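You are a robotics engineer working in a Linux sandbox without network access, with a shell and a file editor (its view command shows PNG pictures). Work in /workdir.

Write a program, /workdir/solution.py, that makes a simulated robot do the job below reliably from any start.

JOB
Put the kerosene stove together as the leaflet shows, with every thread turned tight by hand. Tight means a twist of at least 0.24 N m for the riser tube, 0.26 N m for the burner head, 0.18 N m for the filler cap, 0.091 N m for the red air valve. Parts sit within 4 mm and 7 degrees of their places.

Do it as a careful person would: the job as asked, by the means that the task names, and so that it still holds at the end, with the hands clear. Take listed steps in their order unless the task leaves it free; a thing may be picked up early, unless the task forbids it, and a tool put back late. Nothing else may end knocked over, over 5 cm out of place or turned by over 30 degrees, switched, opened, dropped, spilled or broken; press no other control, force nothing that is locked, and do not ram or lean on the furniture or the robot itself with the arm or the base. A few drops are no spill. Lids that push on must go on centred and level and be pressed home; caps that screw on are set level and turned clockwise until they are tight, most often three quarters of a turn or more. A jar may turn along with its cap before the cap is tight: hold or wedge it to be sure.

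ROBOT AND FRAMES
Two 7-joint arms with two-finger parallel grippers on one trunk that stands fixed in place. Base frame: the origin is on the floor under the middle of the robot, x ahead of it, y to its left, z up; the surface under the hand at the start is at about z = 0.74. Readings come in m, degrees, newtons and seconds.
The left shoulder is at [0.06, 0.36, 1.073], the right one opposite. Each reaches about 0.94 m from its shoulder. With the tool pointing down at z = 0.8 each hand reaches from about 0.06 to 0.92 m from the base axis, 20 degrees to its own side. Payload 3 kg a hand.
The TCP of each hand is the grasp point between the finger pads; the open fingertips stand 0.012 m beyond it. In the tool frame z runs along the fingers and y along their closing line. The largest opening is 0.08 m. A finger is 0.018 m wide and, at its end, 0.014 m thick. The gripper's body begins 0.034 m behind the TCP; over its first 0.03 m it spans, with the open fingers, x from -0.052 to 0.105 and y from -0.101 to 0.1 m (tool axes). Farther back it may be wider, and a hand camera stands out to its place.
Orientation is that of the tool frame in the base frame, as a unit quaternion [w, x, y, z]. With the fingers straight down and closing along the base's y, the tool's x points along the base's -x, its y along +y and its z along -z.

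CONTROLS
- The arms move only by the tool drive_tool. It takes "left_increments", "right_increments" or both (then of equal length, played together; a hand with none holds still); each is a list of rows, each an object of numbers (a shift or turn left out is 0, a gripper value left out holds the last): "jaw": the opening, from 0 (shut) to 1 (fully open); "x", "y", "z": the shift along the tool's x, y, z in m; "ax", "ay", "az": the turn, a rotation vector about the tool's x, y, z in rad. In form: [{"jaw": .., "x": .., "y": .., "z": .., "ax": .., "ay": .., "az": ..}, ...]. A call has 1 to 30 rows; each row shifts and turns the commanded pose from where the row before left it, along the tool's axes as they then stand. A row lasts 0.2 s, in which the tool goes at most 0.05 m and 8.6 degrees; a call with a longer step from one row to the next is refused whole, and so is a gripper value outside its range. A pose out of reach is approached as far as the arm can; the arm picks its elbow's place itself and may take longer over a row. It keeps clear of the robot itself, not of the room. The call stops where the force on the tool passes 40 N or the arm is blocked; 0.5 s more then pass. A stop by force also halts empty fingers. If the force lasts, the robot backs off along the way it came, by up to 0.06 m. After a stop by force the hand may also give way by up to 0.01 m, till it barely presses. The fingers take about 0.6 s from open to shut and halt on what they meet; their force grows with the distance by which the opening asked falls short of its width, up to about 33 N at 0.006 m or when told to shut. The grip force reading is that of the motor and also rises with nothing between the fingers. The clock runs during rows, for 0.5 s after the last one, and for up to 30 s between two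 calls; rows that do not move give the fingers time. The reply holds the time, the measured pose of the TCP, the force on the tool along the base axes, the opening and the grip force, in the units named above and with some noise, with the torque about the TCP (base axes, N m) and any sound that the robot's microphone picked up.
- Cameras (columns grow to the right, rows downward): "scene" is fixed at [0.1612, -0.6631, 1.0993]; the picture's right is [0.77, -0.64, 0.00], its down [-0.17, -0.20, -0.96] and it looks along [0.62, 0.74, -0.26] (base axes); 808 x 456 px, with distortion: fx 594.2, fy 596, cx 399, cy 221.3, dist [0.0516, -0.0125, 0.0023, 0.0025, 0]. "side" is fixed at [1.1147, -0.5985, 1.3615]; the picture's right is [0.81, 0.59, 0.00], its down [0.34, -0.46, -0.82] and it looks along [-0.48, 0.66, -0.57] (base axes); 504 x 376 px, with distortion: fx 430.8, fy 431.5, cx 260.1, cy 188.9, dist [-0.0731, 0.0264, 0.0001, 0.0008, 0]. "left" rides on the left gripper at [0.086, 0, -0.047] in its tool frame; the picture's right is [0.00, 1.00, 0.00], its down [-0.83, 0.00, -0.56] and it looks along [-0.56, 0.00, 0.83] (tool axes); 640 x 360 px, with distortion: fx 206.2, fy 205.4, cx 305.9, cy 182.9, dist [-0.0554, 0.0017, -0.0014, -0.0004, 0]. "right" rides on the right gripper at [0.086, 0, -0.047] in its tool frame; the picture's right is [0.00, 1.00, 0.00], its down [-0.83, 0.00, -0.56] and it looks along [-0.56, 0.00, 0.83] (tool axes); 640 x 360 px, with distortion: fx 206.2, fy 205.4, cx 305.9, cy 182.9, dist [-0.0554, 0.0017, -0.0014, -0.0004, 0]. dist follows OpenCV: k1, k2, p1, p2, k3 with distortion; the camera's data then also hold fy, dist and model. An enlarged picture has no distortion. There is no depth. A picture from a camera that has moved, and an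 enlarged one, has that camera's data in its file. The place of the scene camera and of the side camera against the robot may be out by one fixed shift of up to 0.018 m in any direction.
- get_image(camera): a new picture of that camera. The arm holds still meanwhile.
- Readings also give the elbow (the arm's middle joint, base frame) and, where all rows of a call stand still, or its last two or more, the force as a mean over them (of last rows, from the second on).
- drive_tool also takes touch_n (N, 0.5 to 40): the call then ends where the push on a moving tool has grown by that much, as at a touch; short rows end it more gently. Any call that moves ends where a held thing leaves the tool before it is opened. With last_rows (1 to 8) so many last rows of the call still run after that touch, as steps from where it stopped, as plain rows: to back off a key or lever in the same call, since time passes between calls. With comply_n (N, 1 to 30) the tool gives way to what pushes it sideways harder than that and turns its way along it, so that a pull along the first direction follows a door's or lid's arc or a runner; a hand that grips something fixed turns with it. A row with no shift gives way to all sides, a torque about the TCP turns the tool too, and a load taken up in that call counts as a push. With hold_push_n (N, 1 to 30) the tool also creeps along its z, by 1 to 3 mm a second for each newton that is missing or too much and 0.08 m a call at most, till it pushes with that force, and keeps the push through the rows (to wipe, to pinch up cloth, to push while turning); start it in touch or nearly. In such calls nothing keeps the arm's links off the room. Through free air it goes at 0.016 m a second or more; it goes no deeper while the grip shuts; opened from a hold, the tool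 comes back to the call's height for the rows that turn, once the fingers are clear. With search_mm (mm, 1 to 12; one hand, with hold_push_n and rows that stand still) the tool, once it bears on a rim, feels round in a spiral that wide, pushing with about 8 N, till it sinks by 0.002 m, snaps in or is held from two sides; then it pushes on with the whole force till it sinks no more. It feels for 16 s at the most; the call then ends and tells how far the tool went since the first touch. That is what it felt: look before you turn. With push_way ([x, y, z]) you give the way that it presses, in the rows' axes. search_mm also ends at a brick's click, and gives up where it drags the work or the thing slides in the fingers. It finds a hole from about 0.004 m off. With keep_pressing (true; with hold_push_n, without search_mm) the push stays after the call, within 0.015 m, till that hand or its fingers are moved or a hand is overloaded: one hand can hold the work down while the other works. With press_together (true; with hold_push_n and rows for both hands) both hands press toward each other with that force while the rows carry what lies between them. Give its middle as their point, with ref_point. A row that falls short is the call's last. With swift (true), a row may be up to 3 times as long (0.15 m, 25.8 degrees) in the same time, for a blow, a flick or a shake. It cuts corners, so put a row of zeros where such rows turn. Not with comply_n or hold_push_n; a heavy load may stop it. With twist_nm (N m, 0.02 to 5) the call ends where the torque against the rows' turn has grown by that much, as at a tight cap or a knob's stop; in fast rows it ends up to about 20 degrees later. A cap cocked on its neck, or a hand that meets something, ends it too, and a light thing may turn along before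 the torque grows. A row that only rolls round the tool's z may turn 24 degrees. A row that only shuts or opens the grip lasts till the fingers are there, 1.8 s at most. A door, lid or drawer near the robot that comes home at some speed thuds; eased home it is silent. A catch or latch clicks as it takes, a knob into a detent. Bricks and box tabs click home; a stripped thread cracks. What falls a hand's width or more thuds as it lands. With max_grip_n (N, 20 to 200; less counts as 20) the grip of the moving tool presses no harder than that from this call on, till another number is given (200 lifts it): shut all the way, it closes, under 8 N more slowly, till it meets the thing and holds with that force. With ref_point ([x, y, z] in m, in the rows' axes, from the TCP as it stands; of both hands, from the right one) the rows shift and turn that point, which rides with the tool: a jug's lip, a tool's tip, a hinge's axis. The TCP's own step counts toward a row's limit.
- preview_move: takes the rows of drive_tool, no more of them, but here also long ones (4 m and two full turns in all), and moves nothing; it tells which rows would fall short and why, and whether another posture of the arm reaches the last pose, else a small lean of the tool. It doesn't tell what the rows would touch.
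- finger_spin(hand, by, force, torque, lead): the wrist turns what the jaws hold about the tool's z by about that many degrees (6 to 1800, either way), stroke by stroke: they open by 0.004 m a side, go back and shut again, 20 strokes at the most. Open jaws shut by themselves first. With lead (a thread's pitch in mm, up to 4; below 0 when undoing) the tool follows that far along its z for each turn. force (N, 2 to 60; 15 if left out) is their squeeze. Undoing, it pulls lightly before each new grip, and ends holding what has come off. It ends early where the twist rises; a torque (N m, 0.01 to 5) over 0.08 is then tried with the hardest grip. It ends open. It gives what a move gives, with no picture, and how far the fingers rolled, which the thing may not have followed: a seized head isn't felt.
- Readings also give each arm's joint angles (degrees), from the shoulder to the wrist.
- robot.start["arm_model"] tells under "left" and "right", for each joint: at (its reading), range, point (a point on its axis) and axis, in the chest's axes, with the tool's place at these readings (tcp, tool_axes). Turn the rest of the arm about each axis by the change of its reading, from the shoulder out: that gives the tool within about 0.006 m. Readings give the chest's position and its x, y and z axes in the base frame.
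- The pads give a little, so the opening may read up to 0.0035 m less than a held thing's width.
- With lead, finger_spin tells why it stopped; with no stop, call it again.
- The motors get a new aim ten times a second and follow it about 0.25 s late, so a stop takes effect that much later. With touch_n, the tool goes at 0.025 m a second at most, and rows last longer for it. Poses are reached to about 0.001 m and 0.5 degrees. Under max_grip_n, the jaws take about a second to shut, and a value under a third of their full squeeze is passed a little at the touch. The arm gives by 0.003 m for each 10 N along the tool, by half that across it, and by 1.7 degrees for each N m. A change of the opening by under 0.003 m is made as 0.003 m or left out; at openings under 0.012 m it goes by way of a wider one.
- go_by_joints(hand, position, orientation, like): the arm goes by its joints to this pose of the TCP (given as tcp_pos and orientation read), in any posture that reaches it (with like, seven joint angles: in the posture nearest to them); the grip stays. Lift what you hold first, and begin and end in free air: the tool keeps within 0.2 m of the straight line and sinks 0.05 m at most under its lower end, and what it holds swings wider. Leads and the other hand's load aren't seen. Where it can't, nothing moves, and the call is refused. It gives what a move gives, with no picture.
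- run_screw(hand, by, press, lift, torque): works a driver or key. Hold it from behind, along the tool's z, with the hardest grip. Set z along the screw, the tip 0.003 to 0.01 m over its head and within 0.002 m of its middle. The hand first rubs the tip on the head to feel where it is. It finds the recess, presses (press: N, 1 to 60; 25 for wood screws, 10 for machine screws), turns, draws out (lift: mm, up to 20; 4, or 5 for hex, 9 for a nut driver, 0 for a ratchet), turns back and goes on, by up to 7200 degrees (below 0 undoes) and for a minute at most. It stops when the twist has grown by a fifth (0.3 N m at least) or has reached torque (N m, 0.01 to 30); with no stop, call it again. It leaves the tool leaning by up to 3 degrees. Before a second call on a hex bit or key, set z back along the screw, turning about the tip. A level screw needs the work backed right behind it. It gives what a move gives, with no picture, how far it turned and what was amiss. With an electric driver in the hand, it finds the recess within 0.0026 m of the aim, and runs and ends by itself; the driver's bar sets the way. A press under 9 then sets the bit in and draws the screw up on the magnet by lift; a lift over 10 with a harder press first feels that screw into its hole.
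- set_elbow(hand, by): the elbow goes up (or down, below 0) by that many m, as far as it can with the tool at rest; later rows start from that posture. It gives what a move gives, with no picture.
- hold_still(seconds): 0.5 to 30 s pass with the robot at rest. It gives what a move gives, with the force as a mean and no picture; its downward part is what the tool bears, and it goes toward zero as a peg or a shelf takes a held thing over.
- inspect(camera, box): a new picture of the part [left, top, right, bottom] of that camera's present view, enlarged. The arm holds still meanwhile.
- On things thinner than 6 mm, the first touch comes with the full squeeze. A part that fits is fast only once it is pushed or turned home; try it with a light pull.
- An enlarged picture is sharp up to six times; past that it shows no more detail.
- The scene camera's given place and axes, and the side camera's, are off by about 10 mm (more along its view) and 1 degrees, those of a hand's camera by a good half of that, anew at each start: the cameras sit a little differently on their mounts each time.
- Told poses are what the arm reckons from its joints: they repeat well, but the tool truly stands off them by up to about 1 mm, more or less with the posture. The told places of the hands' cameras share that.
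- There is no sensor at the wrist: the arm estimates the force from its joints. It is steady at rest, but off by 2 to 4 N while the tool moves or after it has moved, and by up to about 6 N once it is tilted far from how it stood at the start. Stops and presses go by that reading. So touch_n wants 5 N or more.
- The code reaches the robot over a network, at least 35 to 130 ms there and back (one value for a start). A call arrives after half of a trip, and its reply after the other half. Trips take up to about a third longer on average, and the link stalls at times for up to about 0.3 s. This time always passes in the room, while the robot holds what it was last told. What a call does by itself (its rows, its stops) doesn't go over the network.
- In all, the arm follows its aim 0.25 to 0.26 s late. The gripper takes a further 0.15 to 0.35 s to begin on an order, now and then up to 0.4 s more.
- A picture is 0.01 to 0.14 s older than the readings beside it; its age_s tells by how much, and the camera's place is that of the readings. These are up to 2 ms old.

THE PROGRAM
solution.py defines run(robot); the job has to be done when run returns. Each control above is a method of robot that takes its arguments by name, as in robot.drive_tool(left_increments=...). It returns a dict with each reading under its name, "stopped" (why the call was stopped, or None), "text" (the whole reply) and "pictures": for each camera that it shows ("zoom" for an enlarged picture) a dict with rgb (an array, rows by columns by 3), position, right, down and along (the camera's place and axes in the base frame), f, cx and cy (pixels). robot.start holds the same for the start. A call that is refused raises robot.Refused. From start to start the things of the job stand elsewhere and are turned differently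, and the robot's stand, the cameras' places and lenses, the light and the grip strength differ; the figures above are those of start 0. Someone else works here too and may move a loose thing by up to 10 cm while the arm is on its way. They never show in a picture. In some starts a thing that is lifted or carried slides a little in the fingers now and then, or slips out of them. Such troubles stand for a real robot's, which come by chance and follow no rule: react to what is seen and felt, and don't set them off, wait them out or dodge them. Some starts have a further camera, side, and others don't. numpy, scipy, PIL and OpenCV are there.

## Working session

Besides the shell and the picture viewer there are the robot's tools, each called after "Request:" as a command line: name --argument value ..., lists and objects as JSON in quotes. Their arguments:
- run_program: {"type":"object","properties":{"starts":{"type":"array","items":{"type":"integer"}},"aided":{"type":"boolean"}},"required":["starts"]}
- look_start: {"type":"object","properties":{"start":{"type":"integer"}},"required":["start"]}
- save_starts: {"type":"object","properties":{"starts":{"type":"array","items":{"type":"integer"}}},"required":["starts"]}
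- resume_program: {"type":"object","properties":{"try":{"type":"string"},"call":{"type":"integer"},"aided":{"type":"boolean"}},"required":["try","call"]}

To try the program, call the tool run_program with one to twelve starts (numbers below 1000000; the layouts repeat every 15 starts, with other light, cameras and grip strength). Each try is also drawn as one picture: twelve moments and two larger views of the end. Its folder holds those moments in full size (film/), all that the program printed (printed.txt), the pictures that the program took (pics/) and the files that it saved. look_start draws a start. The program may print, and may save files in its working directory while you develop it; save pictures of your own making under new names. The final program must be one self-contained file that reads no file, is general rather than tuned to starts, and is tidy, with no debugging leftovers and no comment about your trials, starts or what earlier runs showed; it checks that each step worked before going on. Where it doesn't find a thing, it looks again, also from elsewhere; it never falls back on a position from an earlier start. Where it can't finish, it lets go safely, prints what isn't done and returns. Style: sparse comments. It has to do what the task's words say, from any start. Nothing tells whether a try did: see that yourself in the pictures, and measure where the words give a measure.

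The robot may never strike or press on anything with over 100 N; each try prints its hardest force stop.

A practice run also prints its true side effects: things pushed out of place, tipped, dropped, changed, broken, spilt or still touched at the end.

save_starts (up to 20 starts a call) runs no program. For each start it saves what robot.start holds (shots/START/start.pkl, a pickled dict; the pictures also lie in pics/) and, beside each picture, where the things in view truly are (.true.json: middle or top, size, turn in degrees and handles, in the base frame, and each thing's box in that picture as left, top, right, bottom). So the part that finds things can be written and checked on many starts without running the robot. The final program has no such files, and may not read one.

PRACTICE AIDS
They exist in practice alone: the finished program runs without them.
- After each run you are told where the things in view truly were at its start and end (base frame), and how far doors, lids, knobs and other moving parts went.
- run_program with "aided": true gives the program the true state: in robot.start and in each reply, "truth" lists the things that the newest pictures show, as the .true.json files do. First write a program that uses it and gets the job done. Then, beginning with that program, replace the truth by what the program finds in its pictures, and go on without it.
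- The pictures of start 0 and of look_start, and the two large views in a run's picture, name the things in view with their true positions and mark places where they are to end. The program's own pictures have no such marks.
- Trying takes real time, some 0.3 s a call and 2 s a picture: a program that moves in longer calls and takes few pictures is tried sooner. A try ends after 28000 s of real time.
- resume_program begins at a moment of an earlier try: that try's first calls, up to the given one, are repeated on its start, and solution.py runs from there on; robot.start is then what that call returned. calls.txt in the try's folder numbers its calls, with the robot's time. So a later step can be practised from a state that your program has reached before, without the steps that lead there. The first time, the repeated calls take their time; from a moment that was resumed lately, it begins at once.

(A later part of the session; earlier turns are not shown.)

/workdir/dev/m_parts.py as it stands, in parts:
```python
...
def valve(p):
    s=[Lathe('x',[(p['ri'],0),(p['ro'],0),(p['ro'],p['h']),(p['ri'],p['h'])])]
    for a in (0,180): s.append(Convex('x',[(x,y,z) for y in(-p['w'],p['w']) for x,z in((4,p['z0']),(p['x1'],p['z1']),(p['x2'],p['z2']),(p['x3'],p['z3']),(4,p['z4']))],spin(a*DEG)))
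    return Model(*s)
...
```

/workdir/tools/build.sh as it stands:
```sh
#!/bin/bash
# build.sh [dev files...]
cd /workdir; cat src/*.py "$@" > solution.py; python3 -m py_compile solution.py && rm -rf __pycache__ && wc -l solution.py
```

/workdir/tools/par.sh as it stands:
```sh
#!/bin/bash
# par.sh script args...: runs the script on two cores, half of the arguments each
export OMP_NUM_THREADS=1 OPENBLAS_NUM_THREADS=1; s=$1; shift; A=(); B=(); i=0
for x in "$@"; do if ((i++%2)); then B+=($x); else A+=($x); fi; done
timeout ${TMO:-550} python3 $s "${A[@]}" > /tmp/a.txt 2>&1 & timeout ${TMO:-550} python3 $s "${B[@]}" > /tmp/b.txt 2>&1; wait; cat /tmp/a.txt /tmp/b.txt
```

```bash
cd /workdir; grep -c "slipped out\|turned in the\|slid too" runs/*/printed.txt | grep -v ':0' | head -60; (TMO=1500 tools/par.sh dev/t_job.py $(seq 0 14) > /tmp/job.txt 2>&1; TMO=1500 tools/par.sh dev/t_drop.py $(seq 0 167) > /tmp/drop.txt 2>&1) > /dev/null 2>&1 &
sleep 1; cat dev/chaos.py; cat dev/probe.py; cat dev/rec.py
```

```text
runs/022_start37/printed.txt:1
runs/022_start42/printed.txt:1
runs/022_start46/printed.txt:1
runs/023_start46/printed.txt:1
runs/024_start45/printed.txt:1
runs/025_start49/printed.txt:3
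runs/028_start51/printed.txt:2
runs/028_start61/printed.txt:4
runs/029_start60/printed.txt:1
runs/029_start61/printed.txt:2
runs/029_start62/printed.txt:1
runs/029_start66/printed.txt:1
runs/029_start71/printed.txt:1
runs/029_start72/printed.txt:2
runs/029_start74/printed.txt:2
runs/030_start74/printed.txt:1
runs/031_start75/printed.txt:2
runs/031_start76/printed.txt:6
runs/031_start77/printed.txt:1
runs/031_start78/printed.txt:2
runs/031_start79/printed.txt:4
runs/031_start80/printed.txt:12
runs/031_start81/printed.txt:11
runs/031_start82/printed.txt:5
runs/031_start83/printed.txt:1
runs/031_start84/printed.txt:8
runs/031_start85/printed.txt:5
runs/031_start86/printed.txt:8
runs/032_start93/printed.txt:2

# dev: drops parts on the way to their seats
CH=dict(rng=None,done=set(),p=0.4)
_hover=Job.hover
def _chaos(self,step,goal,near):
    if CH['rng'] is None: CH['rng']=np.random.default_rng(int(abs(self.world.tank.T[0,3])*1e7))
    rng,part=CH['rng'],step.part
    if part not in CH['done']:
        CH['done'].add(part)
        if rng.random()<(0.7 if part.name in('pan ring','riser tube') else 0.25 if 'leg' in part.name else CH['p']):
            arm=self.arm; q=arm.chain.follow((goal@lift(step.depth+0.03)@inv(self.grip))[None],near[None])[0][0]
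            stops=[arm.q]+route(arm,q,Relief(self.world.cloud(part)),apply(self.grip,part.model.cloud))
            Q=np.concatenate([np.linspace(a,b,30) for a,b in zip(stops,stops[1:])]); P=arm.chain.forward(Q)[0]
            s=np.r_[0,np.cumsum(norm(np.diff(P[:,:3,3],axis=0)))]; k=np.searchsorted(s,s[-1]*rng.uniform(0.35,1))
            for j in [*range(29,k,30),k]:
                if j==k or np.abs(Q[j]-arm.q).max()>0.01:
                    n=int(np.abs(Q[j]-arm.q).max()/(40*DEG))+1
                    for p in np.linspace(arm.q,Q[j],n+1)[1:]: self.check(arm.go(arm.chain.forward(p[None])[0][0],p))
            dbg('CHAOS',part.name,apply(arm.T@self.grip,part.model.centre)/MM,'tank',self.world.tank.T[:2,3]/MM)
            arm.jaw(min(arm.opening+0.015,0.08)); arm.drive(pause(3)); arm.jaw(0); self.check(None)
    return _hover(self,step,goal,near)
Job.hover=_chaos
def _work(self):
    for arm in self.arms.values(): self.persist(arm.calibrate,tries=3)
    self.persist(self.survey,self.world.things,4,tries=2); self.persist(self.prepare)
    for step in self.steps.values():
        self.persist(self.return_block,tries=1)
        if not self.persist(self.carry_out,step,tries=3):
            dbg('GAVE UP',step.part.name,TRUTH(step.part))
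            if step.part.name in('riser tube','burner head'): break
            if step.part.name=='filler cap': self.world.forget(self.world.valve); self.unseen.add(self.world.valve)
    self.persist(self.return_block,tries=3); self.persist(self.park,tries=3)
Job.work=_work


def _probe(self, *a):
    pass
Job.probe = _probe
_drive=Arm.call
def _stops(self,control,**k):
    r=_drive(self,control,**k); s=r.get('stopped')
    extra=[l for l in r['text'].split('\n') if re.search('sound|crack|thud|click|heard',l,re.I)]
    if extra or s and not re.search('torque grew|force on the tool changed',s): dbg('STOP',control,s,*extra)
    return r
Arm.call=_stops
def save(job,tag):
    w=job.world; os.makedirs('ck',exist_ok=True)
    st=dict(tag=tag,things=[(t.local,t.base and t.base.name,t.certainty) for t in w.things],top=w.top,tight=[t.name for t in job.finished],home=job.block_home,arm=job.arm.side,out=[a.side for a in job.out],
            arms={s:(a.mount,a.table_tone,a.offset,a.lens) for s,a in job.arms.items()},readings={k:v for k,v in job.arm.readings.items() if k not in('pictures','truth')},calls=CALLS[0],told={s:a.told for s,a in job.arms.items()},dropped=[t.dropped for t in w.things])
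    pickle.dump(st,open(f'ck/{CALLS[0]}.pkl','wb')); dbg('CHECKPOINT',tag)
_p = Job.persist
def _persist(s,task,*a,tries=0):
    if not s.held: save(s,task.__name__+' '+(a[0].part.name if a and isinstance(a[0],Step) else ''))
    return _p(s,task,*a,tries=min(tries or 9,TRIES))
TRIES=5
Job.persist=_persist
_t=Job.tighten
def _tighten(s,step): save(s,'tighten '+step.part.name); return _t(s,step)
Job.tighten=_tighten
def load(robot,path):
    st=pickle.load(open(path,'rb')); CALLS[0]=st['calls']
    real=robot.start
    class Proxy:
        start=dict(st['readings'],pictures={s:v[3] for s,v in st['arms'].items()})
        def __getattr__(self,k): return getattr(robot,k)
    job=Job(Proxy()); w=job.world; by={t.name:t for t in w.things}
    for t,(local,base,c) in zip(w.things,st['things']): t.local,t.base,t.certainty=local,by.get(base),c
    w.top=st['top']; w.leaflet_views=[None]*4; job.finished={by[n] for n in st['tight']}; job.block_home=st['home']
    job.arm=job.arms[st['arm']]; job.out={job.arms[s] for s in st['out']}
    for s,(m,tone,off,_) in st['arms'].items(): a=job.arms[s]; a.mount,a.table_tone,a.offset=m,tone,off; a.told=st.get('told',{}).get(s,MOUNT)
    for t,d in zip(w.things,st.get('dropped',[])): t.dropped=d
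    for t in (w.riser,w.burner):
        if t in job.finished: w.hold_tank_by(t)
    return job
def resume(robot,path,last=None):
    job=load(robot,path)
    for step in job.steps.values():
        if step.part not in job.finished and not job.persist(job.carry_out,step) or step.part.name==last: break
    else:
        if job.block_home is not None: job.persist(job.return_block)
        job.persist(job.park)
    print([s.part.name for s in job.steps.values() if s.part not in job.finished])


# dev: log and overlays
import pickle, time, os, re
np.set_printoptions(precision=2,suppress=True,linewidth=200,legacy='1.25')
CALLS=[0]; CLOCK=[0]; T0=time.time(); NV=[0]
_call=Arm.call
def _count(self,control,**k):
    r=_call(self,control,**k); CALLS[0]+=1; CLOCK[0]=r.get('clock',CLOCK[0]); return r
Arm.call=_count
def dbg(*a,view=None):
    tag=''
    if view:
        v,things,others=view; NV[0]+=1; tag=f'[v{NV[0]}]'; os.makedirs('v',exist_ok=True)
        im=(255*(v.rgb[:,:,::-1]/255.)**0.75).astype('uint8')
        for m,T in things:
            for u,w in outline(v,m,T,others,7)[1]: cv2.circle(im,(int(round(u*4)),int(round(w*4))),4,(255,0,255),-1,cv2.LINE_AA,2)
        cv2.imwrite(f'v/{NV[0]}.jpg',im)
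        with open(f'v/{NV[0]}.pkl','wb') as f: pickle.dump(dict(rgb=v.rgb,T=v.T,tool=v.tool,f=v.f,c=v.c,dist=v.dist,tone=v.table_tone,things=[T for m,T in things],others=[(MODELNAME(m),T) for m,T in others],name=MODELNAME(things[0][0]),opening=OPEN[0]),f)
    with open('log.txt','a') as f: print(re.sub(r' +',' ',' '.join(map(str,(f'#{CALLS[0]} {CLOCK[0]:.0f}s/{time.time()-T0:.0f}',*a,tag)))).replace('[ ','[').replace('array',''),file=f)
MODELNAME=lambda m: next((k for k,v in globals().items() if v is m),None)
OPEN=[0]
_view=Arm.view
def _rec(self,p): OPEN[0]=self.opening; return _view(self,p)
Arm.view=_rec
TRUE={}; TN={'tank':'stove tank','strainer':'fuel strainer','plunger':'pump plunger','spirit cup':'copper spirit cup','air valve':'red air valve'}
_call2=Arm.call
def _truth(self,control,**k):
    r=_call2(self,control,**k); seen={}
    for t in r.get('truth') or []: seen.setdefault(t['name'],[]).append((*np.round(np.array(t['centre'])*1000).astype(int).tolist(),t['tilt']))
    TRUE.update(seen); return r
Arm.call=_truth
TRUTH=lambda t: TRUE.get('stove leg' if t.name.startswith('leg') else TN.get(t.name,t.name))
```

```bash
cd /workdir; cp -r src bak/src_033; tools/build.sh dev/rec.py dev/probe.py
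```

```text
2581 solution.py
```

Request:
run_program --starts '[49,51,61,72,74,66,62,46,80,67,97,99]' --aided true

```text
start 49: the program ran to its end; ended at 2303 s after 1385 calls; force stops 0; side effects: none; picture: runs/034_start49/film.png
truly, at the start (base frame, m): stove tank middle [0.661, 0.106, 0.798], turned -89.0 degrees; fuel strainer middle [0.696, 0.362, 0.751], turned -28.0 degrees; pump plunger middle [0.729, -0.266, 0.772], turned 8.0 degrees; copper spirit cup middle [0.727, -0.36, 0.746], turned 50.0 degrees; inner flame cap middle [0.661, -0.077, 0.747], turned 74.0 degrees; outer flame cap middle [0.842, 0.199, 0.753], turned 95.0 degrees; wind guard middle [0.591, -0.22, 0.757], turned 178.0 degrees; stove leg middle [0.841, -0.104, 0.828], turned -98.0 degrees; stove leg middle [0.834, -0.149, 0.828], turned -98.0 degrees; stove leg middle [0.828, -0.193, 0.828], turned -98.0 degrees; pan ring middle [0.849, 0.457, 0.747], turned -66.0 degrees; filler cap middle [0.845, 0.13, 0.756], turned -2.0 degrees; red air valve middle [0.694, 0.259, 0.746], turned -124.0 degrees; riser tube middle [0.659, -0.134, 0.753], turned -48.0 degrees; burner head middle [0.883, 0.003, 0.77], turned 129.0 degrees; parts block middle [0.826, -0.203, 0.753], turned -98.0 degrees
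truly, at the end (base frame, m): stove tank middle [0.691, 0.122, 0.798], turned -103.0 degrees; fuel strainer middle [0.684, 0.172, 0.837], turned -87.0 degrees; pump plunger middle [0.642, 0.059, 0.85], turned -75.0 degrees; copper spirit cup middle [0.7, 0.12, 0.86], turned -36.0 degrees; inner flame cap middle [0.7, 0.12, 0.915], turned 91.0 degrees; outer flame cap middle [0.7, 0.12, 0.915], turned 81.0 degrees; wind guard middle [0.7, 0.12, 0.907], turned -91.0 degrees; stove leg middle [0.725, 0.036, 0.868], turned 170.0 degrees; stove leg middle [0.761, 0.184, 0.868], turned -24.0 degrees; stove leg middle [0.614, 0.141, 0.868], turned -76.0 degrees; pan ring middle [0.708, 0.129, 0.947], turned 137.0 degrees; filler cap middle [0.684, 0.172, 0.845], turned 68.0 degrees; red air valve middle [0.684, 0.172, 0.861], turned -11.0 degrees; riser tube middle [0.7, 0.12, 0.849], turned -14.0 degrees; burner head middle [0.7, 0.12, 0.887], turned 33.0 degrees
Mishap: the arm was stopped: stopped in row 3 (left hand): the arm was blocked; the commanded pose is now the measured one.
Mishap: the spirit cup slipped out of the fingers.
Mishap: the fingers met something beside the spirit cup.
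Mishap: something on the table has moved.
Mishap: the spirit cup is not where it should be.
The stove is put together.

start 51: the program ran to its end; ended at 1747 s after 1054 calls; force stops 0; side effects: none; picture: runs/034_start51/film.png
truly, at the start (base frame, m): stove tank middle [0.618, 0.041, 0.796], turned 164.0 degrees; fuel strainer middle [0.599, 0.281, 0.751], turned 13.0 degrees; pump plunger middle [0.951, -0.335, 0.772], turned -61.0 degrees; copper spirit cup middle [0.607, -0.371, 0.746], turned 113.0 degrees; inner flame cap middle [0.837, 0.069, 0.747], turned -144.0 degrees; outer flame cap middle [0.706, -0.185, 0.753], turned 36.0 degrees; wind guard middle [0.603, -0.227, 0.757], turned 114.0 degrees; stove leg middle [0.792, -0.077, 0.828], turned -68.0 degrees; stove leg middle [0.809, -0.119, 0.828], turned -68.0 degrees; stove leg middle [0.826, -0.161, 0.828], turned -68.0 degrees; pan ring middle [0.75, 0.283, 0.747], turned 86.0 degrees; filler cap middle [0.832, 0.133, 0.756], turned 59.0 degrees; red air valve middle [0.618, 0.42, 0.746], turned 97.0 degrees; riser tube middle [0.701, -0.272, 0.753], turned -52.0 degrees; burner head middle [0.841, -0.358, 0.77], turned 75.0 degrees
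truly, at the end (base frame, m): stove tank middle [0.697, 0.041, 0.798], turned 165.0 degrees; fuel strainer middle [0.747, 0.046, 0.837], turned 147.0 degrees; pump plunger middle [0.636, 0.092, 0.85], turned -98.0 degrees; copper spirit cup middle [0.694, 0.033, 0.86], turned -166.0 degrees; inner flame cap middle [0.695, 0.033, 0.915], turned 6.0 degrees; outer flame cap middle [0.695, 0.033, 0.915], turned -159.0 degrees; wind guard middle [0.695, 0.033, 0.907], turned -22.0 degrees; stove leg middle [0.61, 0.011, 0.868], turned 164.0 degrees; stove leg middle [0.757, -0.03, 0.868], turned 168.0 degrees; stove leg middle [0.718, 0.118, 0.868], turned -1.0 degrees; pan ring middle [0.699, 0.044, 0.947], turned 165.0 degrees; filler cap middle [0.747, 0.046, 0.845], turned -148.0 degrees; red air valve middle [0.747, 0.046, 0.861], turned -20.0 degrees; riser tube middle [0.695, 0.033, 0.849], turned -121.0 degrees; burner head middle [0.695, 0.033, 0.887], turned -132.0 degrees
The stove is put together.

start 61: the program ran to its end; ended at 1868 s after 1110 calls; force stops 0; side effects: none; picture: runs/034_start61/film.png
truly, at the start (base frame, m): stove tank middle [0.673, -0.028, 0.798], turned -6.0 degrees; fuel strainer middle [0.662, 0.118, 0.751], turned 45.0 degrees; pump plunger middle [0.836, -0.446, 0.772], turned -157.0 degrees; copper spirit cup middle [0.816, -0.046, 0.746], turned -155.0 degrees; inner flame cap middle [0.586, -0.222, 0.747], turned 35.0 degrees; outer flame cap middle [0.655, -0.267, 0.753], turned 172.0 degrees; wind guard middle [0.73, -0.197, 0.757], turned 87.0 degrees; stove leg middle [0.812, -0.214, 0.828], turned -91.0 degrees; stove leg middle [0.811, -0.259, 0.828], turned -91.0 degrees; stove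 leg middle [0.81, -0.304, 0.828], turned -91.0 degrees; pan ring middle [0.78, 0.297, 0.747], turned -47.0 degrees; filler cap middle [0.813, 0.041, 0.756], turned 152.0 degrees; red air valve middle [0.806, 0.119, 0.746], turned -84.0 degrees; riser tube middle [0.595, -0.278, 0.753], turned -106.0 degrees; burner head middle [0.862, -0.148, 0.77], turned 82.0 degrees; parts block middle [0.81, -0.314, 0.753], turned -91.0 degrees
truly, at the end (base frame, m): stove tank middle [0.672, -0.031, 0.798], turned -6.0 degrees; fuel strainer middle [0.624, -0.043, 0.837], turned 173.0 degrees; pump plunger middle [0.741, -0.071, 0.85], turned 135.0 degrees; copper spirit cup middle [0.673, -0.022, 0.86], turned 40.0 degrees; inner flame cap middle [0.674, -0.022, 0.915], turned 75.0 degrees; outer flame cap middle [0.673, -0.021, 0.915], turned 76.0 degrees; wind guard middle [0.673, -0.021, 0.907], turned -39.0 degrees; stove leg middle [0.753, 0.014, 0.868], turned -64.0 degrees; stove leg middle [0.601, 0.03, 0.868], turned -17.0 degrees; stove leg middle [0.664, -0.109, 0.868], turned -17.0 degrees; pan ring middle [0.663, -0.014, 0.947], turned -126.0 degrees; filler cap middle [0.624, -0.044, 0.845], turned -160.0 degrees; red air valve middle [0.624, -0.044, 0.861], turned 80.0 degrees; riser tube middle [0.673, -0.022, 0.849], turned 99.0 degrees; burner head middle [0.673, -0.022, 0.887], turned -136.0 degrees
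Mishap: the wind guard slipped out of the fingers.
The stove is put together.

start 72: the program ran to its end; ended at 1378 s after 818 calls; force stops 0; side effects: none; picture: runs/034_start72/film.png
truly, at the start (base frame, m): stove tank middle [0.663, -0.158, 0.798], turned 96.0 degrees; fuel strainer middle [0.711, -0.029, 0.751], turned -63.0 degrees; pump plunger middle [0.805, -0.156, 0.772], turned -23.0 degrees; copper spirit cup middle [0.587, -0.339, 0.746], turned 98.0 degrees; inner flame cap middle [0.878, -0.097, 0.747], turned 131.0 degrees; outer flame cap middle [0.687, -0.404, 0.753], turned 26.0 degrees; wind guard middle [0.697, -0.56, 0.757], turned -79.0 degrees; stove leg middle [0.819, -0.293, 0.828], turned -90.0 degrees; stove leg middle [0.819, -0.338, 0.828], turned -90.0 degrees; stove leg middle [0.819, -0.383, 0.828], turned -90.0 degrees; pan ring middle [0.697, 0.257, 0.747], turned 79.0 degrees; filler cap middle [0.617, 0.063, 0.756], turned -1.0 degrees; red air valve middle [0.826, 0.122, 0.746], turned 100.0 degrees; riser tube middle [0.663, -0.323, 0.753], turned 152.0 degrees; burner head middle [0.956, -0.391, 0.77], turned -49.0 degrees
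truly, at the end (base frame, m): stove tank middle [0.665, -0.16, 0.798], turned 96.0 degrees; fuel strainer middle [0.688, -0.204, 0.837], turned -134.0 degrees; pump plunger middle [0.69, -0.084, 0.85], turned 38.0 degrees; copper spirit cup middle [0.655, -0.161, 0.86], turned 164.0 degrees; inner flame cap middle [0.614, -0.449, 0.747], turned 176.0 degrees; outer flame cap middle [0.687, -0.404, 0.753], turned 26.0 degrees; wind guard middle [0.697, -0.56, 0.757], turned -79.0 degrees; stove leg middle [0.822, -0.293, 0.828], turned -89.0 degrees; stove leg middle [0.821, -0.338, 0.828], turned -91.0 degrees; stove leg middle [0.821, -0.383, 0.828], turned -91.0 degrees; pan ring middle [0.697, 0.257, 0.747], turned 79.0 degrees; filler cap middle [0.688, -0.205, 0.845], turned 80.0 degrees; red air valve middle [0.688, -0.205, 0.861], turned 154.0 degrees; riser tube middle [0.656, -0.161, 0.849], turned -172.0 degrees; burner head middle [0.987, -0.319, 0.765], turned 63.0 degrees
Mishap: the burner head slipped out of the fingers.
Mishap: the burner head cannot be reached.
Mishap: the burner head cannot be reached.
Mishap: there is no place to look from.
Mishap: there is no place to look from.
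Mishap: there is no place to look from.
Mishap: there is no place to look from.
Mishap: there is no place to look from.
Not done: burner head, inner flame cap, outer flame cap, wind guard, leg 1, leg 2, leg 3, pan ring.

start 74: the program ran to its end; ended at 1730 s after 1089 calls; force stops 0; side effects: none; picture: runs/034_start74/film.png
truly, at the start (base frame, m): stove tank middle [0.745, 0.126, 0.798], turned 167.0 degrees; fuel strainer middle [0.568, 0.196, 0.751], turned 146.0 degrees; pump plunger middle [0.822, -0.014, 0.772], turned -56.0 degrees; copper spirit cup middle [0.76, -0.025, 0.746], turned 10.0 degrees; inner flame cap middle [0.638, -0.192, 0.747], turned -145.0 degrees; outer flame cap middle [0.609, -0.032, 0.753], turned 50.0 degrees; wind guard middle [0.664, -0.283, 0.757], turned -98.0 degrees; stove leg middle [0.82, -0.095, 0.828], turned -90.0 degrees; stove leg middle [0.82, -0.14, 0.828], turned -90.0 degrees; stove leg middle [0.82, -0.185, 0.828], turned -90.0 degrees; pan ring middle [0.799, 0.359, 0.747], turned -92.0 degrees; filler cap middle [0.728, 0.521, 0.756], turned -38.0 degrees; red air valve middle [0.622, 0.319, 0.746], turned -82.0 degrees; riser tube middle [0.716, -0.213, 0.753], turned -150.0 degrees; burner head middle [0.879, -0.329, 0.764], turned 123.0 degrees; parts block middle [0.82, -0.195, 0.753], turned -90.0 degrees
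truly, at the end (base frame, m): stove tank middle [0.747, 0.126, 0.798], turned 168.0 degrees; fuel strainer middle [0.797, 0.134, 0.837], turned 41.0 degrees; pump plunger middle [0.683, 0.173, 0.85], turned -92.0 degrees; copper spirit cup middle [0.746, 0.117, 0.86], turned -79.0 degrees; inner flame cap middle [0.745, 0.116, 0.915], turned -142.0 degrees; outer flame cap middle [0.746, 0.117, 0.915], turned -144.0 degrees; wind guard middle [0.746, 0.117, 0.907], turned 114.0 degrees; stove leg middle [0.661, 0.091, 0.868], turned 134.0 degrees; stove leg middle [0.811, 0.058, 0.868], turned 1.0 degrees; stove leg middle [0.764, 0.203, 0.868], turned -152.0 degrees; pan ring middle [0.754, 0.108, 0.947], turned 48.0 degrees; filler cap middle [0.797, 0.134, 0.845], turned 111.0 degrees; red air valve middle [0.797, 0.134, 0.861], turned -15.0 degrees; riser tube middle [0.745, 0.117, 0.849], turned -102.0 degrees; burner head middle [0.745, 0.117, 0.887], turned -138.0 degrees
Mishap: the fingers met something beside the pan ring.
Mishap: something on the table has moved.
Mishap: the pan ring slipped out of the fingers.
The stove is put together.

start 66: the program ran to its end; ended at 681 s after 427 calls; force stops 0; side effects: none; picture: runs/034_start66/film.png
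truly, at the start (base frame, m): stove tank middle [0.618, 0.041, 0.796], turned 164.0 degrees; fuel strainer middle [0.599, 0.281, 0.751], turned 13.0 degrees; pump plunger middle [0.951, -0.335, 0.772], turned -61.0 degrees; copper spirit cup middle [0.607, -0.371, 0.746], turned 113.0 degrees; inner flame cap middle [0.837, 0.069, 0.747], turned -144.0 degrees; outer flame cap middle [0.706, -0.185, 0.753], turned 36.0 degrees; wind guard middle [0.603, -0.227, 0.757], turned 114.0 degrees; stove leg middle [0.792, -0.077, 0.828], turned -68.0 degrees; stove leg middle [0.809, -0.119, 0.828], turned -68.0 degrees; stove leg middle [0.826, -0.161, 0.828], turned -68.0 degrees; pan ring middle [0.75, 0.283, 0.747], turned 86.0 degrees; filler cap middle [0.832, 0.133, 0.756], turned 59.0 degrees; red air valve middle [0.618, 0.42, 0.746], turned 97.0 degrees; riser tube middle [0.701, -0.272, 0.753], turned -52.0 degrees; burner head middle [0.841, -0.358, 0.77], turned 75.0 degrees
truly, at the end (base frame, m): stove tank middle [0.648, -0.02, 0.798], turned -160.0 degrees; fuel strainer middle [0.686, 0.013, 0.837], turned -156.0 degrees; pump plunger middle [0.951, -0.335, 0.772], turned -61.0 degrees; copper spirit cup middle [0.607, -0.371, 0.746], turned 113.0 degrees; inner flame cap middle [0.749, 0.134, 0.747], turned 67.0 degrees; outer flame cap middle [0.706, -0.185, 0.753], turned 36.0 degrees; wind guard middle [0.603, -0.227, 0.757], turned 114.0 degrees; stove leg middle [0.792, -0.077, 0.828], turned -68.0 degrees; stove leg middle [0.809, -0.119, 0.828], turned -68.0 degrees; stove leg middle [0.826, -0.161, 0.828], turned -68.0 degrees; pan ring middle [0.75, 0.283, 0.747], turned 86.0 degrees; filler cap middle [0.686, 0.013, 0.845], turned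 -55.0 degrees; red air valve middle [0.775, 0.132, 0.748], turned -143.0 degrees; riser tube middle [0.701, -0.272, 0.753], turned -52.0 degrees; burner head middle [0.841, -0.358, 0.77], turned 75.0 degrees
Mishap: the grip on the air valve failed.
Mishap: something on the table has moved.
Mishap: the air valve is not to be seen down on its seat.
Mishap: the grip on the air valve failed.
Mishap: the grip on the air valve failed.
Not done: air valve, plunger, riser tube, spirit cup, burner head, inner flame cap, outer flame cap, wind guard, leg 1, leg 2, leg 3, pan ring.

start 62: the program ran to its end; ended at 1565 s after 1010 calls; force stops 0; side effects: none; picture: runs/034_start62/film.png
truly, at the start (base frame, m): stove tank middle [0.701, 0.05, 0.798], turned -90.0 degrees; fuel strainer middle [0.77, 0.179, 0.751], turned -147.0 degrees; pump plunger middle [0.656, -0.107, 0.772], turned 53.0 degrees; copper spirit cup middle [0.73, -0.184, 0.746], turned -166.0 degrees; inner flame cap middle [0.764, -0.252, 0.747], turned 66.0 degrees; outer flame cap middle [0.762, -0.081, 0.753], turned -53.0 degrees; wind guard middle [0.848, -0.368, 0.757], turned -40.0 degrees; stove leg middle [0.876, -0.079, 0.828], turned -99.0 degrees; stove leg middle [0.868, -0.124, 0.828], turned -99.0 degrees; stove leg middle [0.861, -0.168, 0.828], turned -99.0 degrees; pan ring middle [0.777, 0.476, 0.747], turned 71.0 degrees; filler cap middle [0.632, 0.214, 0.756], turned -179.0 degrees; red air valve middle [0.841, 0.201, 0.746], turned -77.0 degrees; riser tube middle [0.581, 0.202, 0.753], turned -111.0 degrees; burner head middle [0.652, -0.229, 0.77], turned 1.0 degrees; parts block middle [0.86, -0.178, 0.753], turned -99.0 degrees
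truly, at the end (base frame, m): stove tank middle [0.7, 0.05, 0.798], turned -90.0 degrees; fuel strainer middle [0.683, 0.097, 0.837], turned -118.0 degrees; pump plunger middle [0.667, -0.022, 0.85], turned -91.0 degrees; copper spirit cup middle [0.709, 0.05, 0.86], turned 80.0 degrees; inner flame cap middle [0.708, 0.051, 0.915], turned 170.0 degrees; outer flame cap middle [0.709, 0.051, 0.915], turned -83.0 degrees; wind guard middle [0.709, 0.05, 0.907], turned -100.0 degrees; stove leg middle [0.753, -0.026, 0.868], turned -1.0 degrees; stove leg middle [0.753, 0.127, 0.868], turned -75.0 degrees; stove leg middle [0.621, 0.05, 0.868], turned -134.0 degrees; pan ring middle [0.697, 0.05, 0.947], turned -90.0 degrees; filler cap middle [0.682, 0.097, 0.845], turned 125.0 degrees; red air valve middle [0.682, 0.097, 0.861], turned 0.0 degrees; riser tube middle [0.709, 0.05, 0.849], turned -102.0 degrees; burner head middle [0.709, 0.05, 0.887], turned 97.0 degrees
Mishap: something on the table has moved.
The stove is put together.

start 46: the program ran to its end; ended at 1895 s after 1147 calls; force stops 0; side effects: none; picture: runs/034_start46/film.png
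truly, at the start (base frame, m): stove tank middle [0.673, -0.028, 0.798], turned -6.0 degrees; fuel strainer middle [0.662, 0.118, 0.751], turned 45.0 degrees; pump plunger middle [0.837, -0.446, 0.772], turned -157.0 degrees; copper spirit cup middle [0.816, -0.045, 0.746], turned -155.0 degrees; inner flame cap middle [0.586, -0.222, 0.747], turned 35.0 degrees; outer flame cap middle [0.655, -0.267, 0.753], turned 172.0 degrees; wind guard middle [0.73, -0.197, 0.757], turned 87.0 degrees; stove leg middle [0.812, -0.214, 0.828], turned -91.0 degrees; stove leg middle [0.811, -0.259, 0.828], turned -91.0 degrees; stove leg middle [0.81, -0.304, 0.828], turned -91.0 degrees; pan ring middle [0.78, 0.297, 0.747], turned -47.0 degrees; filler cap middle [0.813, 0.041, 0.756], turned 152.0 degrees; red air valve middle [0.806, 0.119, 0.746], turned -84.0 degrees; riser tube middle [0.595, -0.277, 0.753], turned -106.0 degrees; burner head middle [0.862, -0.147, 0.77], turned 82.0 degrees; parts block middle [0.81, -0.314, 0.753], turned -91.0 degrees
truly, at the end (base frame, m): stove tank middle [0.672, -0.029, 0.798], turned -7.0 degrees; fuel strainer middle [0.624, -0.042, 0.837], turned 81.0 degrees; pump plunger middle [0.74, -0.07, 0.85], turned 119.0 degrees; copper spirit cup middle [0.673, -0.019, 0.86], turned -113.0 degrees; inner flame cap middle [0.674, -0.02, 0.915], turned -16.0 degrees; outer flame cap middle [0.673, -0.02, 0.915], turned 31.0 degrees; wind guard middle [0.673, -0.02, 0.907], turned -39.0 degrees; stove leg middle [0.754, 0.015, 0.868], turned -48.0 degrees; stove leg middle [0.602, 0.032, 0.868], turned -18.0 degrees; stove leg middle [0.663, -0.108, 0.868], turned -19.0 degrees; pan ring middle [0.662, -0.013, 0.947], turned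 -126.0 degrees; filler cap middle [0.623, -0.041, 0.845], turned 123.0 degrees; red air valve middle [0.623, -0.041, 0.861], turned 82.0 degrees; riser tube middle [0.673, -0.02, 0.849], turned 107.0 degrees; burner head middle [0.673, -0.02, 0.887], turned -167.0 degrees
Mishap: the filler cap slipped out of the fingers.
Mishap: the spirit cup slipped out of the fingers.
The stove is put together.

start 80: the program ran to its end; ended at 1868 s after 1114 calls; force stops 0; side effects: none; picture: runs/034_start80/film.png
truly, at the start (base frame, m): stove tank middle [0.69, -0.044, 0.798], turned -2.0 degrees; fuel strainer middle [0.642, 0.355, 0.751], turned 36.0 degrees; pump plunger middle [0.706, -0.397, 0.772], turned -104.0 degrees; copper spirit cup middle [0.59, -0.198, 0.746], turned -43.0 degrees; inner flame cap middle [0.807, -0.16, 0.747], turned -90.0 degrees; outer flame cap middle [0.906, -0.117, 0.753], turned 154.0 degrees; wind guard middle [0.61, -0.391, 0.757], turned 68.0 degrees; stove leg middle [0.8, -0.238, 0.828], turned -93.0 degrees; stove leg middle [0.797, -0.283, 0.828], turned -93.0 degrees; stove leg middle [0.795, -0.327, 0.828], turned -93.0 degrees; pan ring middle [0.836, 0.348, 0.747], turned -11.0 degrees; filler cap middle [0.861, 0.035, 0.756], turned -93.0 degrees; red air valve middle [0.567, 0.336, 0.746], turned -75.0 degrees; riser tube middle [0.715, -0.27, 0.753], turned 10.0 degrees; burner head middle [0.804, -0.481, 0.77], turned 79.0 degrees
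truly, at the end (base frame, m): stove tank middle [0.689, -0.045, 0.798], turned -2.0 degrees; fuel strainer middle [0.642, -0.062, 0.837], turned -11.0 degrees; pump plunger middle [0.76, -0.081, 0.85], turned 156.0 degrees; copper spirit cup middle [0.688, -0.036, 0.86], turned 20.0 degrees; inner flame cap middle [0.689, -0.036, 0.915], turned -2.0 degrees; outer flame cap middle [0.689, -0.037, 0.915], turned 62.0 degrees; wind guard middle [0.689, -0.037, 0.907], turned -101.0 degrees; stove leg middle [0.767, 0.005, 0.868], turned 15.0 degrees; stove leg middle [0.614, 0.01, 0.868], turned -15.0 degrees; stove leg middle [0.686, -0.125, 0.868], turned -13.0 degrees; pan ring middle [0.68, -0.03, 0.947], turned -122.0 degrees; filler cap middle [0.641, -0.062, 0.845], turned 78.0 degrees; red air valve middle [0.641, -0.062, 0.861], turned 84.0 degrees; riser tube middle [0.689, -0.036, 0.849], turned 80.0 degrees; burner head middle [0.689, -0.036, 0.887], turned 54.0 degrees
Mishap: something on the table has moved.
The stove is put together.

start 67: the program ran to its end; ended at 2029 s after 1245 calls; force stops 0; side effects: none; picture: runs/034_start67/film.png
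truly, at the start (base frame, m): stove tank middle [0.751, 0.192, 0.798], turned 175.0 degrees; fuel strainer middle [0.621, 0.173, 0.751], turned -176.0 degrees; pump plunger middle [0.694, 0.054, 0.772], turned -77.0 degrees; copper spirit cup middle [0.724, -0.234, 0.746], turned 177.0 degrees; inner flame cap middle [0.629, 0.02, 0.747], turned -93.0 degrees; outer flame cap middle [0.707, -0.029, 0.753], turned 59.0 degrees; wind guard middle [0.637, -0.188, 0.757], turned 128.0 degrees; stove leg middle [0.82, 0.005, 0.828], turned -90.0 degrees; stove leg middle [0.82, -0.04, 0.828], turned -90.0 degrees; stove leg middle [0.82, -0.085, 0.828], turned -90.0 degrees; pan ring middle [0.764, 0.432, 0.747], turned -95.0 degrees; filler cap middle [0.688, 0.597, 0.756], turned 112.0 degrees; red air valve middle [0.639, 0.486, 0.746], turned 78.0 degrees; riser tube middle [0.601, 0.245, 0.753], turned 53.0 degrees; burner head middle [0.919, -0.111, 0.77], turned 116.0 degrees; parts block middle [0.82, -0.095, 0.753], turned -90.0 degrees
truly, at the end (base frame, m): stove tank middle [0.701, 0.101, 0.798], turned -150.0 degrees; fuel strainer middle [0.732, 0.14, 0.837], turned -146.0 degrees; pump plunger middle [0.622, 0.093, 0.85], turned 156.0 degrees; copper spirit cup middle [0.707, 0.092, 0.86], turned -38.0 degrees; inner flame cap middle [0.706, 0.092, 0.915], turned -110.0 degrees; outer flame cap middle [0.706, 0.092, 0.915], turned 14.0 degrees; wind guard middle [0.706, 0.093, 0.907], turned 38.0 degrees; stove leg middle [0.662, 0.017, 0.868], turned -100.0 degrees; stove leg middle [0.794, 0.092, 0.868], turned -33.0 degrees; stove leg middle [0.661, 0.169, 0.868], turned -73.0 degrees; pan ring middle [0.699, 0.103, 0.947], turned -150.0 degrees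; filler cap middle [0.733, 0.139, 0.845], turned -42.0 degrees; red air valve middle [0.733, 0.139, 0.861], turned -17.0 degrees; riser tube middle [0.706, 0.093, 0.849], turned -150.0 degrees; burner head middle [0.706, 0.093, 0.887], turned 109.0 degrees
Mishap: the fingers met something beside the leg 2.
Mishap: the fingers met something beside the leg 3.
The stove is put together.

start 97: the program ran to its end; ended at 886 s after 533 calls; force stops 0; side effects: none; picture: runs/034_start97/film.png
truly, at the start (base frame, m): stove tank middle [0.751, 0.192, 0.798], turned 175.0 degrees; fuel strainer middle [0.621, 0.173, 0.751], turned -176.0 degrees; pump plunger middle [0.694, 0.054, 0.772], turned -77.0 degrees; copper spirit cup middle [0.724, -0.234, 0.746], turned 177.0 degrees; inner flame cap middle [0.629, 0.02, 0.747], turned -93.0 degrees; outer flame cap middle [0.707, -0.029, 0.753], turned 59.0 degrees; wind guard middle [0.637, -0.188, 0.757], turned 128.0 degrees; stove leg middle [0.82, 0.005, 0.828], turned -90.0 degrees; stove leg middle [0.82, -0.04, 0.828], turned -90.0 degrees; stove leg middle [0.82, -0.085, 0.828], turned -90.0 degrees; pan ring middle [0.764, 0.432, 0.747], turned -95.0 degrees; filler cap middle [0.688, 0.597, 0.756], turned 112.0 degrees; red air valve middle [0.639, 0.486, 0.746], turned 78.0 degrees; riser tube middle [0.601, 0.245, 0.753], turned 53.0 degrees; burner head middle [0.919, -0.111, 0.77], turned 116.0 degrees; parts block middle [0.82, -0.095, 0.753], turned -90.0 degrees
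truly, at the end (base frame, m): stove tank middle [0.709, 0.101, 0.798], turned 160.0 degrees; fuel strainer middle [0.759, 0.102, 0.837], turned -16.0 degrees; pump plunger middle [0.645, -0.091, 0.772], turned -167.0 degrees; copper spirit cup middle [0.724, -0.234, 0.746], turned 177.0 degrees; inner flame cap middle [0.689, -0.315, 0.747], turned 42.0 degrees; outer flame cap middle [0.707, -0.029, 0.753], turned 59.0 degrees; wind guard middle [0.637, -0.188, 0.757], turned 128.0 degrees; stove leg middle [0.825, 0.012, 0.828], turned -84.0 degrees; stove leg middle [0.825, -0.034, 0.828], turned -90.0 degrees; stove leg middle [0.825, -0.079, 0.828], turned -90.0 degrees; pan ring middle [0.764, 0.432, 0.747], turned -95.0 degrees; filler cap middle [0.759, 0.102, 0.845], turned -93.0 degrees; red air valve middle [0.759, 0.102, 0.864], turned -20.0 degrees; riser tube middle [0.632, 0.314, 0.76], turned -1.0 degrees; burner head middle [0.722, -0.134, 0.764], turned -144.0 degrees
Mishap: there is no room to turn the air valve.
Mishap: there is no room to turn the air valve.
Mishap: there is no room to turn the air valve.
Mishap: there is no room to turn the air valve.
Mishap: there is no room to turn the air valve.
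Not done: air valve, plunger, riser tube, spirit cup, burner head, inner flame cap, outer flame cap, wind guard, leg 1, leg 2, leg 3, pan ring.

start 99: the program ran to its end; ended at 2070 s after 1299 calls; force stops 0; side effects: none; picture: runs/034_start99/film.png
truly, at the start (base frame, m): stove tank middle [0.658, 0.142, 0.798], turned 176.0 degrees; fuel strainer middle [0.605, 0.566, 0.751], turned 168.0 degrees; pump plunger middle [0.885, -0.126, 0.772], turned -78.0 degrees; copper spirit cup middle [0.804, 0.128, 0.746], turned -17.0 degrees; inner flame cap middle [0.681, -0.023, 0.747], turned -36.0 degrees; outer flame cap middle [0.618, -0.009, 0.753], turned -108.0 degrees; wind guard middle [0.688, -0.204, 0.757], turned 95.0 degrees; stove leg middle [0.811, -0.007, 0.828], turned -98.0 degrees; stove leg middle [0.805, -0.051, 0.828], turned -98.0 degrees; stove leg middle [0.799, -0.096, 0.828], turned -98.0 degrees; pan ring middle [0.802, 0.557, 0.747], turned 87.0 degrees; filler cap middle [0.841, 0.225, 0.756], turned -171.0 degrees; red air valve middle [0.613, 0.318, 0.746], turned -146.0 degrees; riser tube middle [0.762, 0.296, 0.753], turned 23.0 degrees; burner head middle [0.903, 0.073, 0.77], turned -38.0 degrees; parts block middle [0.798, -0.106, 0.753], turned -98.0 degrees
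truly, at the end (base frame, m): stove tank middle [0.64, 0.244, 0.798], turned -170.0 degrees; fuel strainer middle [0.683, 0.269, 0.837], turned -166.0 degrees; pump plunger middle [0.563, 0.264, 0.85], turned 66.0 degrees; copper spirit cup middle [0.642, 0.236, 0.86], turned -99.0 degrees; outer flame cap middle [0.642, 0.235, 0.915], turned 84.0 degrees; wind guard middle [0.643, 0.236, 0.907], turned 29.0 degrees; stove leg middle [0.574, 0.179, 0.868], turned -127.0 degrees; stove leg middle [0.725, 0.205, 0.868], turned 134.0 degrees; stove leg middle [0.627, 0.322, 0.868], turned 145.0 degrees; pan ring middle [0.641, 0.246, 0.947], turned -170.0 degrees; filler cap middle [0.683, 0.27, 0.845], turned 86.0 degrees; red air valve middle [0.683, 0.27, 0.861], turned -30.0 degrees; riser tube middle [0.642, 0.235, 0.849], turned -110.0 degrees; burner head middle [0.642, 0.235, 0.887], turned -25.0 degrees
Mishap: the tank has turned in the fingers.
Mishap: the filler cap slipped out of the fingers.
Mishap: the air valve is not to be seen down on its seat.
The stove is put together.
```

```bash
cd /workdir
cat /tmp/job.txt | cut -c1-220; grep -c ^ok /tmp/drop.txt; grep FAIL /tmp/drop.txt | cut -c1-200; grep -v "traced\|blob\|twist" runs/034_start66/log.txt | sed -n '/air valve/,$p' | cut -c1-220 | head -90
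```

```text
0 OK 34 relay riser tube r8.6 to [ 0.65 -0.53] tilt 90; (air valve 2.0/-90); make way plunger [block]; shift block [822, -273] [807, -378] 0 []; shift block [807, -378] [822, -273] 0 []; (riser tube 1.7/50); (spirit cup 
2 OK 26 relay air valve l4.3 to [0.77 0.28] tilt 90; (air valve 1.8/-90); relay riser tube l3.7 to [0.63 0.26] tilt 10; (pan ring 1.6/0)
4 OK 207 make way burner head [tank]; shift tank [670, 106] [670, 121] -15 []; relay burner head l3.9 to [0.78 0.32] tilt 0; relay air valve l8.4 to [0.7  0.46] tilt 90; (air valve 1.8/-90); relay riser tube r3.2 to [ 0.
6 OK 167 shift tank [617, 32] [692, 32] 0 []; relay inner flame cap l2.7 to [0.78 0.42] tilt 0; (air valve 2.1/-80); (riser tube 1.9/60); (pan ring 1.6/0)
8 OK 58 shift tank [800, 68] [740, 83] 35 []; (air valve 1.9/-80); relay riser tube l4.3 to [0.64 0.38] tilt 90; (riser tube 1.9/40); (burner head 3.2/40); (pan ring 1.6/0)
10 OK 35 (air valve 2.1/-90); relay plunger r1.5 to [ 0.64 -0.1 ] tilt 0; relay riser tube l4.4 to [ 0.65 -0.11] tilt 90; make way inner flame cap [block]; shift block [820, -195] [760, -300] 0 []; (inner flame cap 2.1/-
12 OK 105 make way burner head [block]; shift block [819, -393] [819, -258] -35 []; relay burner head r2.8 to [0.72 0.08] tilt 0; shift block [819, -258] [819, -393] 35 []; make way inner flame cap [plunger]; relay plung
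14 OK 15 (air valve 2.7/-80); relay riser tube r3.4 to [ 0.72 -0.35] tilt 90; (burner head 1.7/-40); (pan ring 1.6/0)
1 OK 61 relay filler cap l2.1 to [0.63 0.2 ] tilt 0; make way spirit cup [tank]; shift tank [674, -19] [659, 101] 0 [strainer, filler cap]; relay strainer l1.2 to [0.63 0.28] tilt 0; relay filler cap l0.7 to [0.68 0.42] 
3 OK 116 shift tank [814, 177] [784, 177] -35 []; (air valve 6.3/90); (plunger 1.8/-30); relay riser tube r3.2 to [ 0.62 -0.2 ] tilt 90; make way burner head [block]; shift block [820, -195] [715, -285] 35 []; (burner he
5 OK 228 relay filler cap l2.2 to [0.76 0.18] tilt 0; relay outer flame cap r2.8 to [0.63 0.18] tilt 0; (air valve 2.2/-90); (riser tube 2.2/-60); (inner flame cap 1.9/0); (pan ring 1.6/0)
7 OK 85 make way riser tube [tank]; shift tank [750, 183] [780, 153] 35 []; relay riser tube r3.1 to [ 0.63 -0.09] tilt 10; make way burner head [block]; shift block [820, -95] [820, -20] -35 []; relay burner head r3.6 t
9 OK 29 relay burner head l4.2 to [ 0.64 -0.1 ] tilt 0; relay air valve l5.3 to [0.69 0.38] tilt 90; (air valve 1.8/-90); (plunger 1.6/-50); (riser tube 1.8/-70); (pan ring 1.6/0)
11 OK 36 (air valve 2.0/-90); (riser tube 2.0/40); make way inner flame cap [tank]; shift tank [714, -51] [699, -21] 0 []; make way outer flame cap [block]; shift block [830, -359] [815, -479] 15 []; shift block [815, -4
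13 OK 58 shift tank [729, 22] [729, 7] -15 []; relay plunger r2.6 to [ 0.66 -0.42] tilt 0; (air valve 1.9/-80); (riser tube 1.9/-70); (inner flame cap 1.7/-30); make way outer flame cap [block]; shift block [820, -295] [
159
FAIL 6 r93 burner head at [935. -85.] tilt 180 tank 304 4s MISHAP no push 2s
FAIL 20 r95 leg 2 at [811. -63.] tilt 89 tank 139 3s nudge l from [848.  31.] way -75 lean 60 1s; MISHAP no push 2s
FAIL 76 r91 outer flame cap at [776.  12.] tilt 0 tank 104 4s make way outer flame cap [tank]; MISHAP no push 1s
FAIL 96 r87 leg 1 at [ 715. -187.] tilt 89 tank 65 1s MISHAP no push 1s
FAIL 11 r98 leg 2 at [811. -57.] tilt 89 tank 101 12s nudge r from [ 890. -122.] way 135 lean 60 2s; MISHAP no push 2s
FAIL 21 r96 leg 3 at [831. -35.] tilt 89 tank 152 3s MISHAP no push 2s
FAIL 47 r98 burner head at [856. -38.] tilt 0 tank 137 4s MISHAP no push 3s
FAIL 93 r96 air valve at [697. 121.] tilt 90 tank 88 2s make way air valve [tank]; MISHAP no push 0s
FAIL 97 r88 leg 2 at [779. -38.] tilt 89 tank 65 3s MISHAP no push 2s
#310 503s/1003 CHECKPOINT carry_out air valve 
#310 503s/1004 take air valve left 1.74 pitch -90 [0. 8.2 13.5] lean 0 90 goal [685.39 13.41 856.17] 0 
#318 515s/1019 measure air valve 0.61 0.95 [-0.79 -0.72 -0.07] [609.57 418.94 746.94] [v32]
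#320 520s/1023 at grasp [0.33 -1.14 0.2 ] [0.4 -0.1 1.3] 
#325 527s/1028 table -0.1 [-0.3 -0.4 1.1] 
#326 528s/1029 gripped 0.0 27.7 22.4 [0. -0.4 0.9] 
#329 532s/1032 MISHAP the grip on the air valve failed 
#329 532s/1032 take air valve left 1.87 pitch -80 [0. 10.15 14.06] lean 11 80 goal [685.39 13.41 856.17] 0 
#335 537s/1036 gone air valve [v33]
#336 537s/1040 MISHAP something on the table has moved 
#336 537s/1040 take air valve left 1.9 pitch -80 [0. 10.15 14.06] lean 11 80 goal [685.39 13.41 856.17] 0 
#342 544s/1047 measure air valve 0.54 0.95 [-0.56 -0.12 -0.58] [573.49 456.92 746.35] [v34]
#347 552s/1053 at grasp [0.39 -0.64 0.42] [0.7 -0.6 0.8] 
#352 559s/1059 table 0.2 [-0.1 -2. 0.2] 
#353 560s/1060 gripped 26.6 27.7 29.2 [-0.1 -1.9 0.2] 
#363 578s/1096 in hand air valve 0.43 0.44 [-1.62 0.22 -0.16] [-0.13 -0.9 -0.77] [v35]
#365 578s/1108 tank 0.47 [1.02 1.93 -0.58] [0.38 0.06 0.22] [651.7 -26.67 739.44] [v36]
#370 592s/1117 above [0.21 -0.11 -0.82] [-1. -1.3 -0.6] 
#371 596s/1122 inserted 2.3 [0.62 -0.06 2.27] [-0.5 -1.8 1.9] 
#374 600s/1126 CHECKPOINT tighten air valve 
#374 600s/1126 tighten air valve left 0.96 180 [0. 0. 14.2] 
#382 608s/1136 tank 0.57 [-0.64 -1.45 0.61] [0.01 -0.03 -0.17] [651.06 -28.12 740.04] [v37]
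#383 608s/1139 fitted air valve 0.19 0.0 [-0.18 0.23 3.18] 1.2 [v38]
#385 613s/1141 MISHAP the air valve is not to be seen down on its seat 
#391 619s/1148 tank 0.54 [0.35 -0.19 -0.19] [-0.1 -0.03 -0.07] [651.41 -28.31 739.85] [v39]
#392 619s/1150 fitted air valve 0.15 0.0 [2.51 -2.93 5.51] 0.6 [v40]
#398 627s/1157 take air valve left 2.48 pitch -30 [1.4 -0. 18.27] lean 30 30 goal [686.14 13.1 856.22] 0 
#405 645s/1174 explore air valve 0.56 [1. 0.89] 3 False [775.6 133.7 757.05] [-0.02 -0.01 1. ] [(775, 133, 748, 0)] [v41]
#405 645s/1174 rivals 0.47 [0.56] 
#405 645s/1174 measure air valve 0.51 0.89 [-0.26 -0.16 9.13] [775.75 133.75 749.2 ] [v42]
#407 652s/1178 at grasp [0.41 0.29 0.04] [-0.9 -1. 2.1] 
#408 653s/1179 gripped 0.0 11.6 20.5 [-0.9 -0.9 2.2] 
#411 657s/1181 MISHAP the grip on the air valve failed 
#411 657s/1182 take air valve left 1.71 pitch -20 [-1.09 0. 15.51] lean 21 20 goal [686.14 13.1 856.22] 0 
#417 661s/1190 explore air valve 0.55 [1. 0.88] 3 False [776.54 134.49 757.34] [-0.01 -0.01 1. ] [(775, 133, 748, 0)] [v43]
#417 661s/1190 rivals 0.55 [0.55] 
#417 661s/1190 measure air valve 0.55 0.89 [0.84 0.66 -0.16] [776.59 134.41 749.04] [v44]
#419 668s/1193 at grasp [0.38 -0.3 -0.27] [-0.8 1.4 2.1] 
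#420 670s/1194 gripped 2.8 11.6 29.2 [-0.6 1.6 2. ] 
#423 673s/1197 MISHAP the grip on the air valve failed 
#423 673s/1197 CHECKPOINT return_block 
#423 673s/1197 CHECKPOINT park 
```

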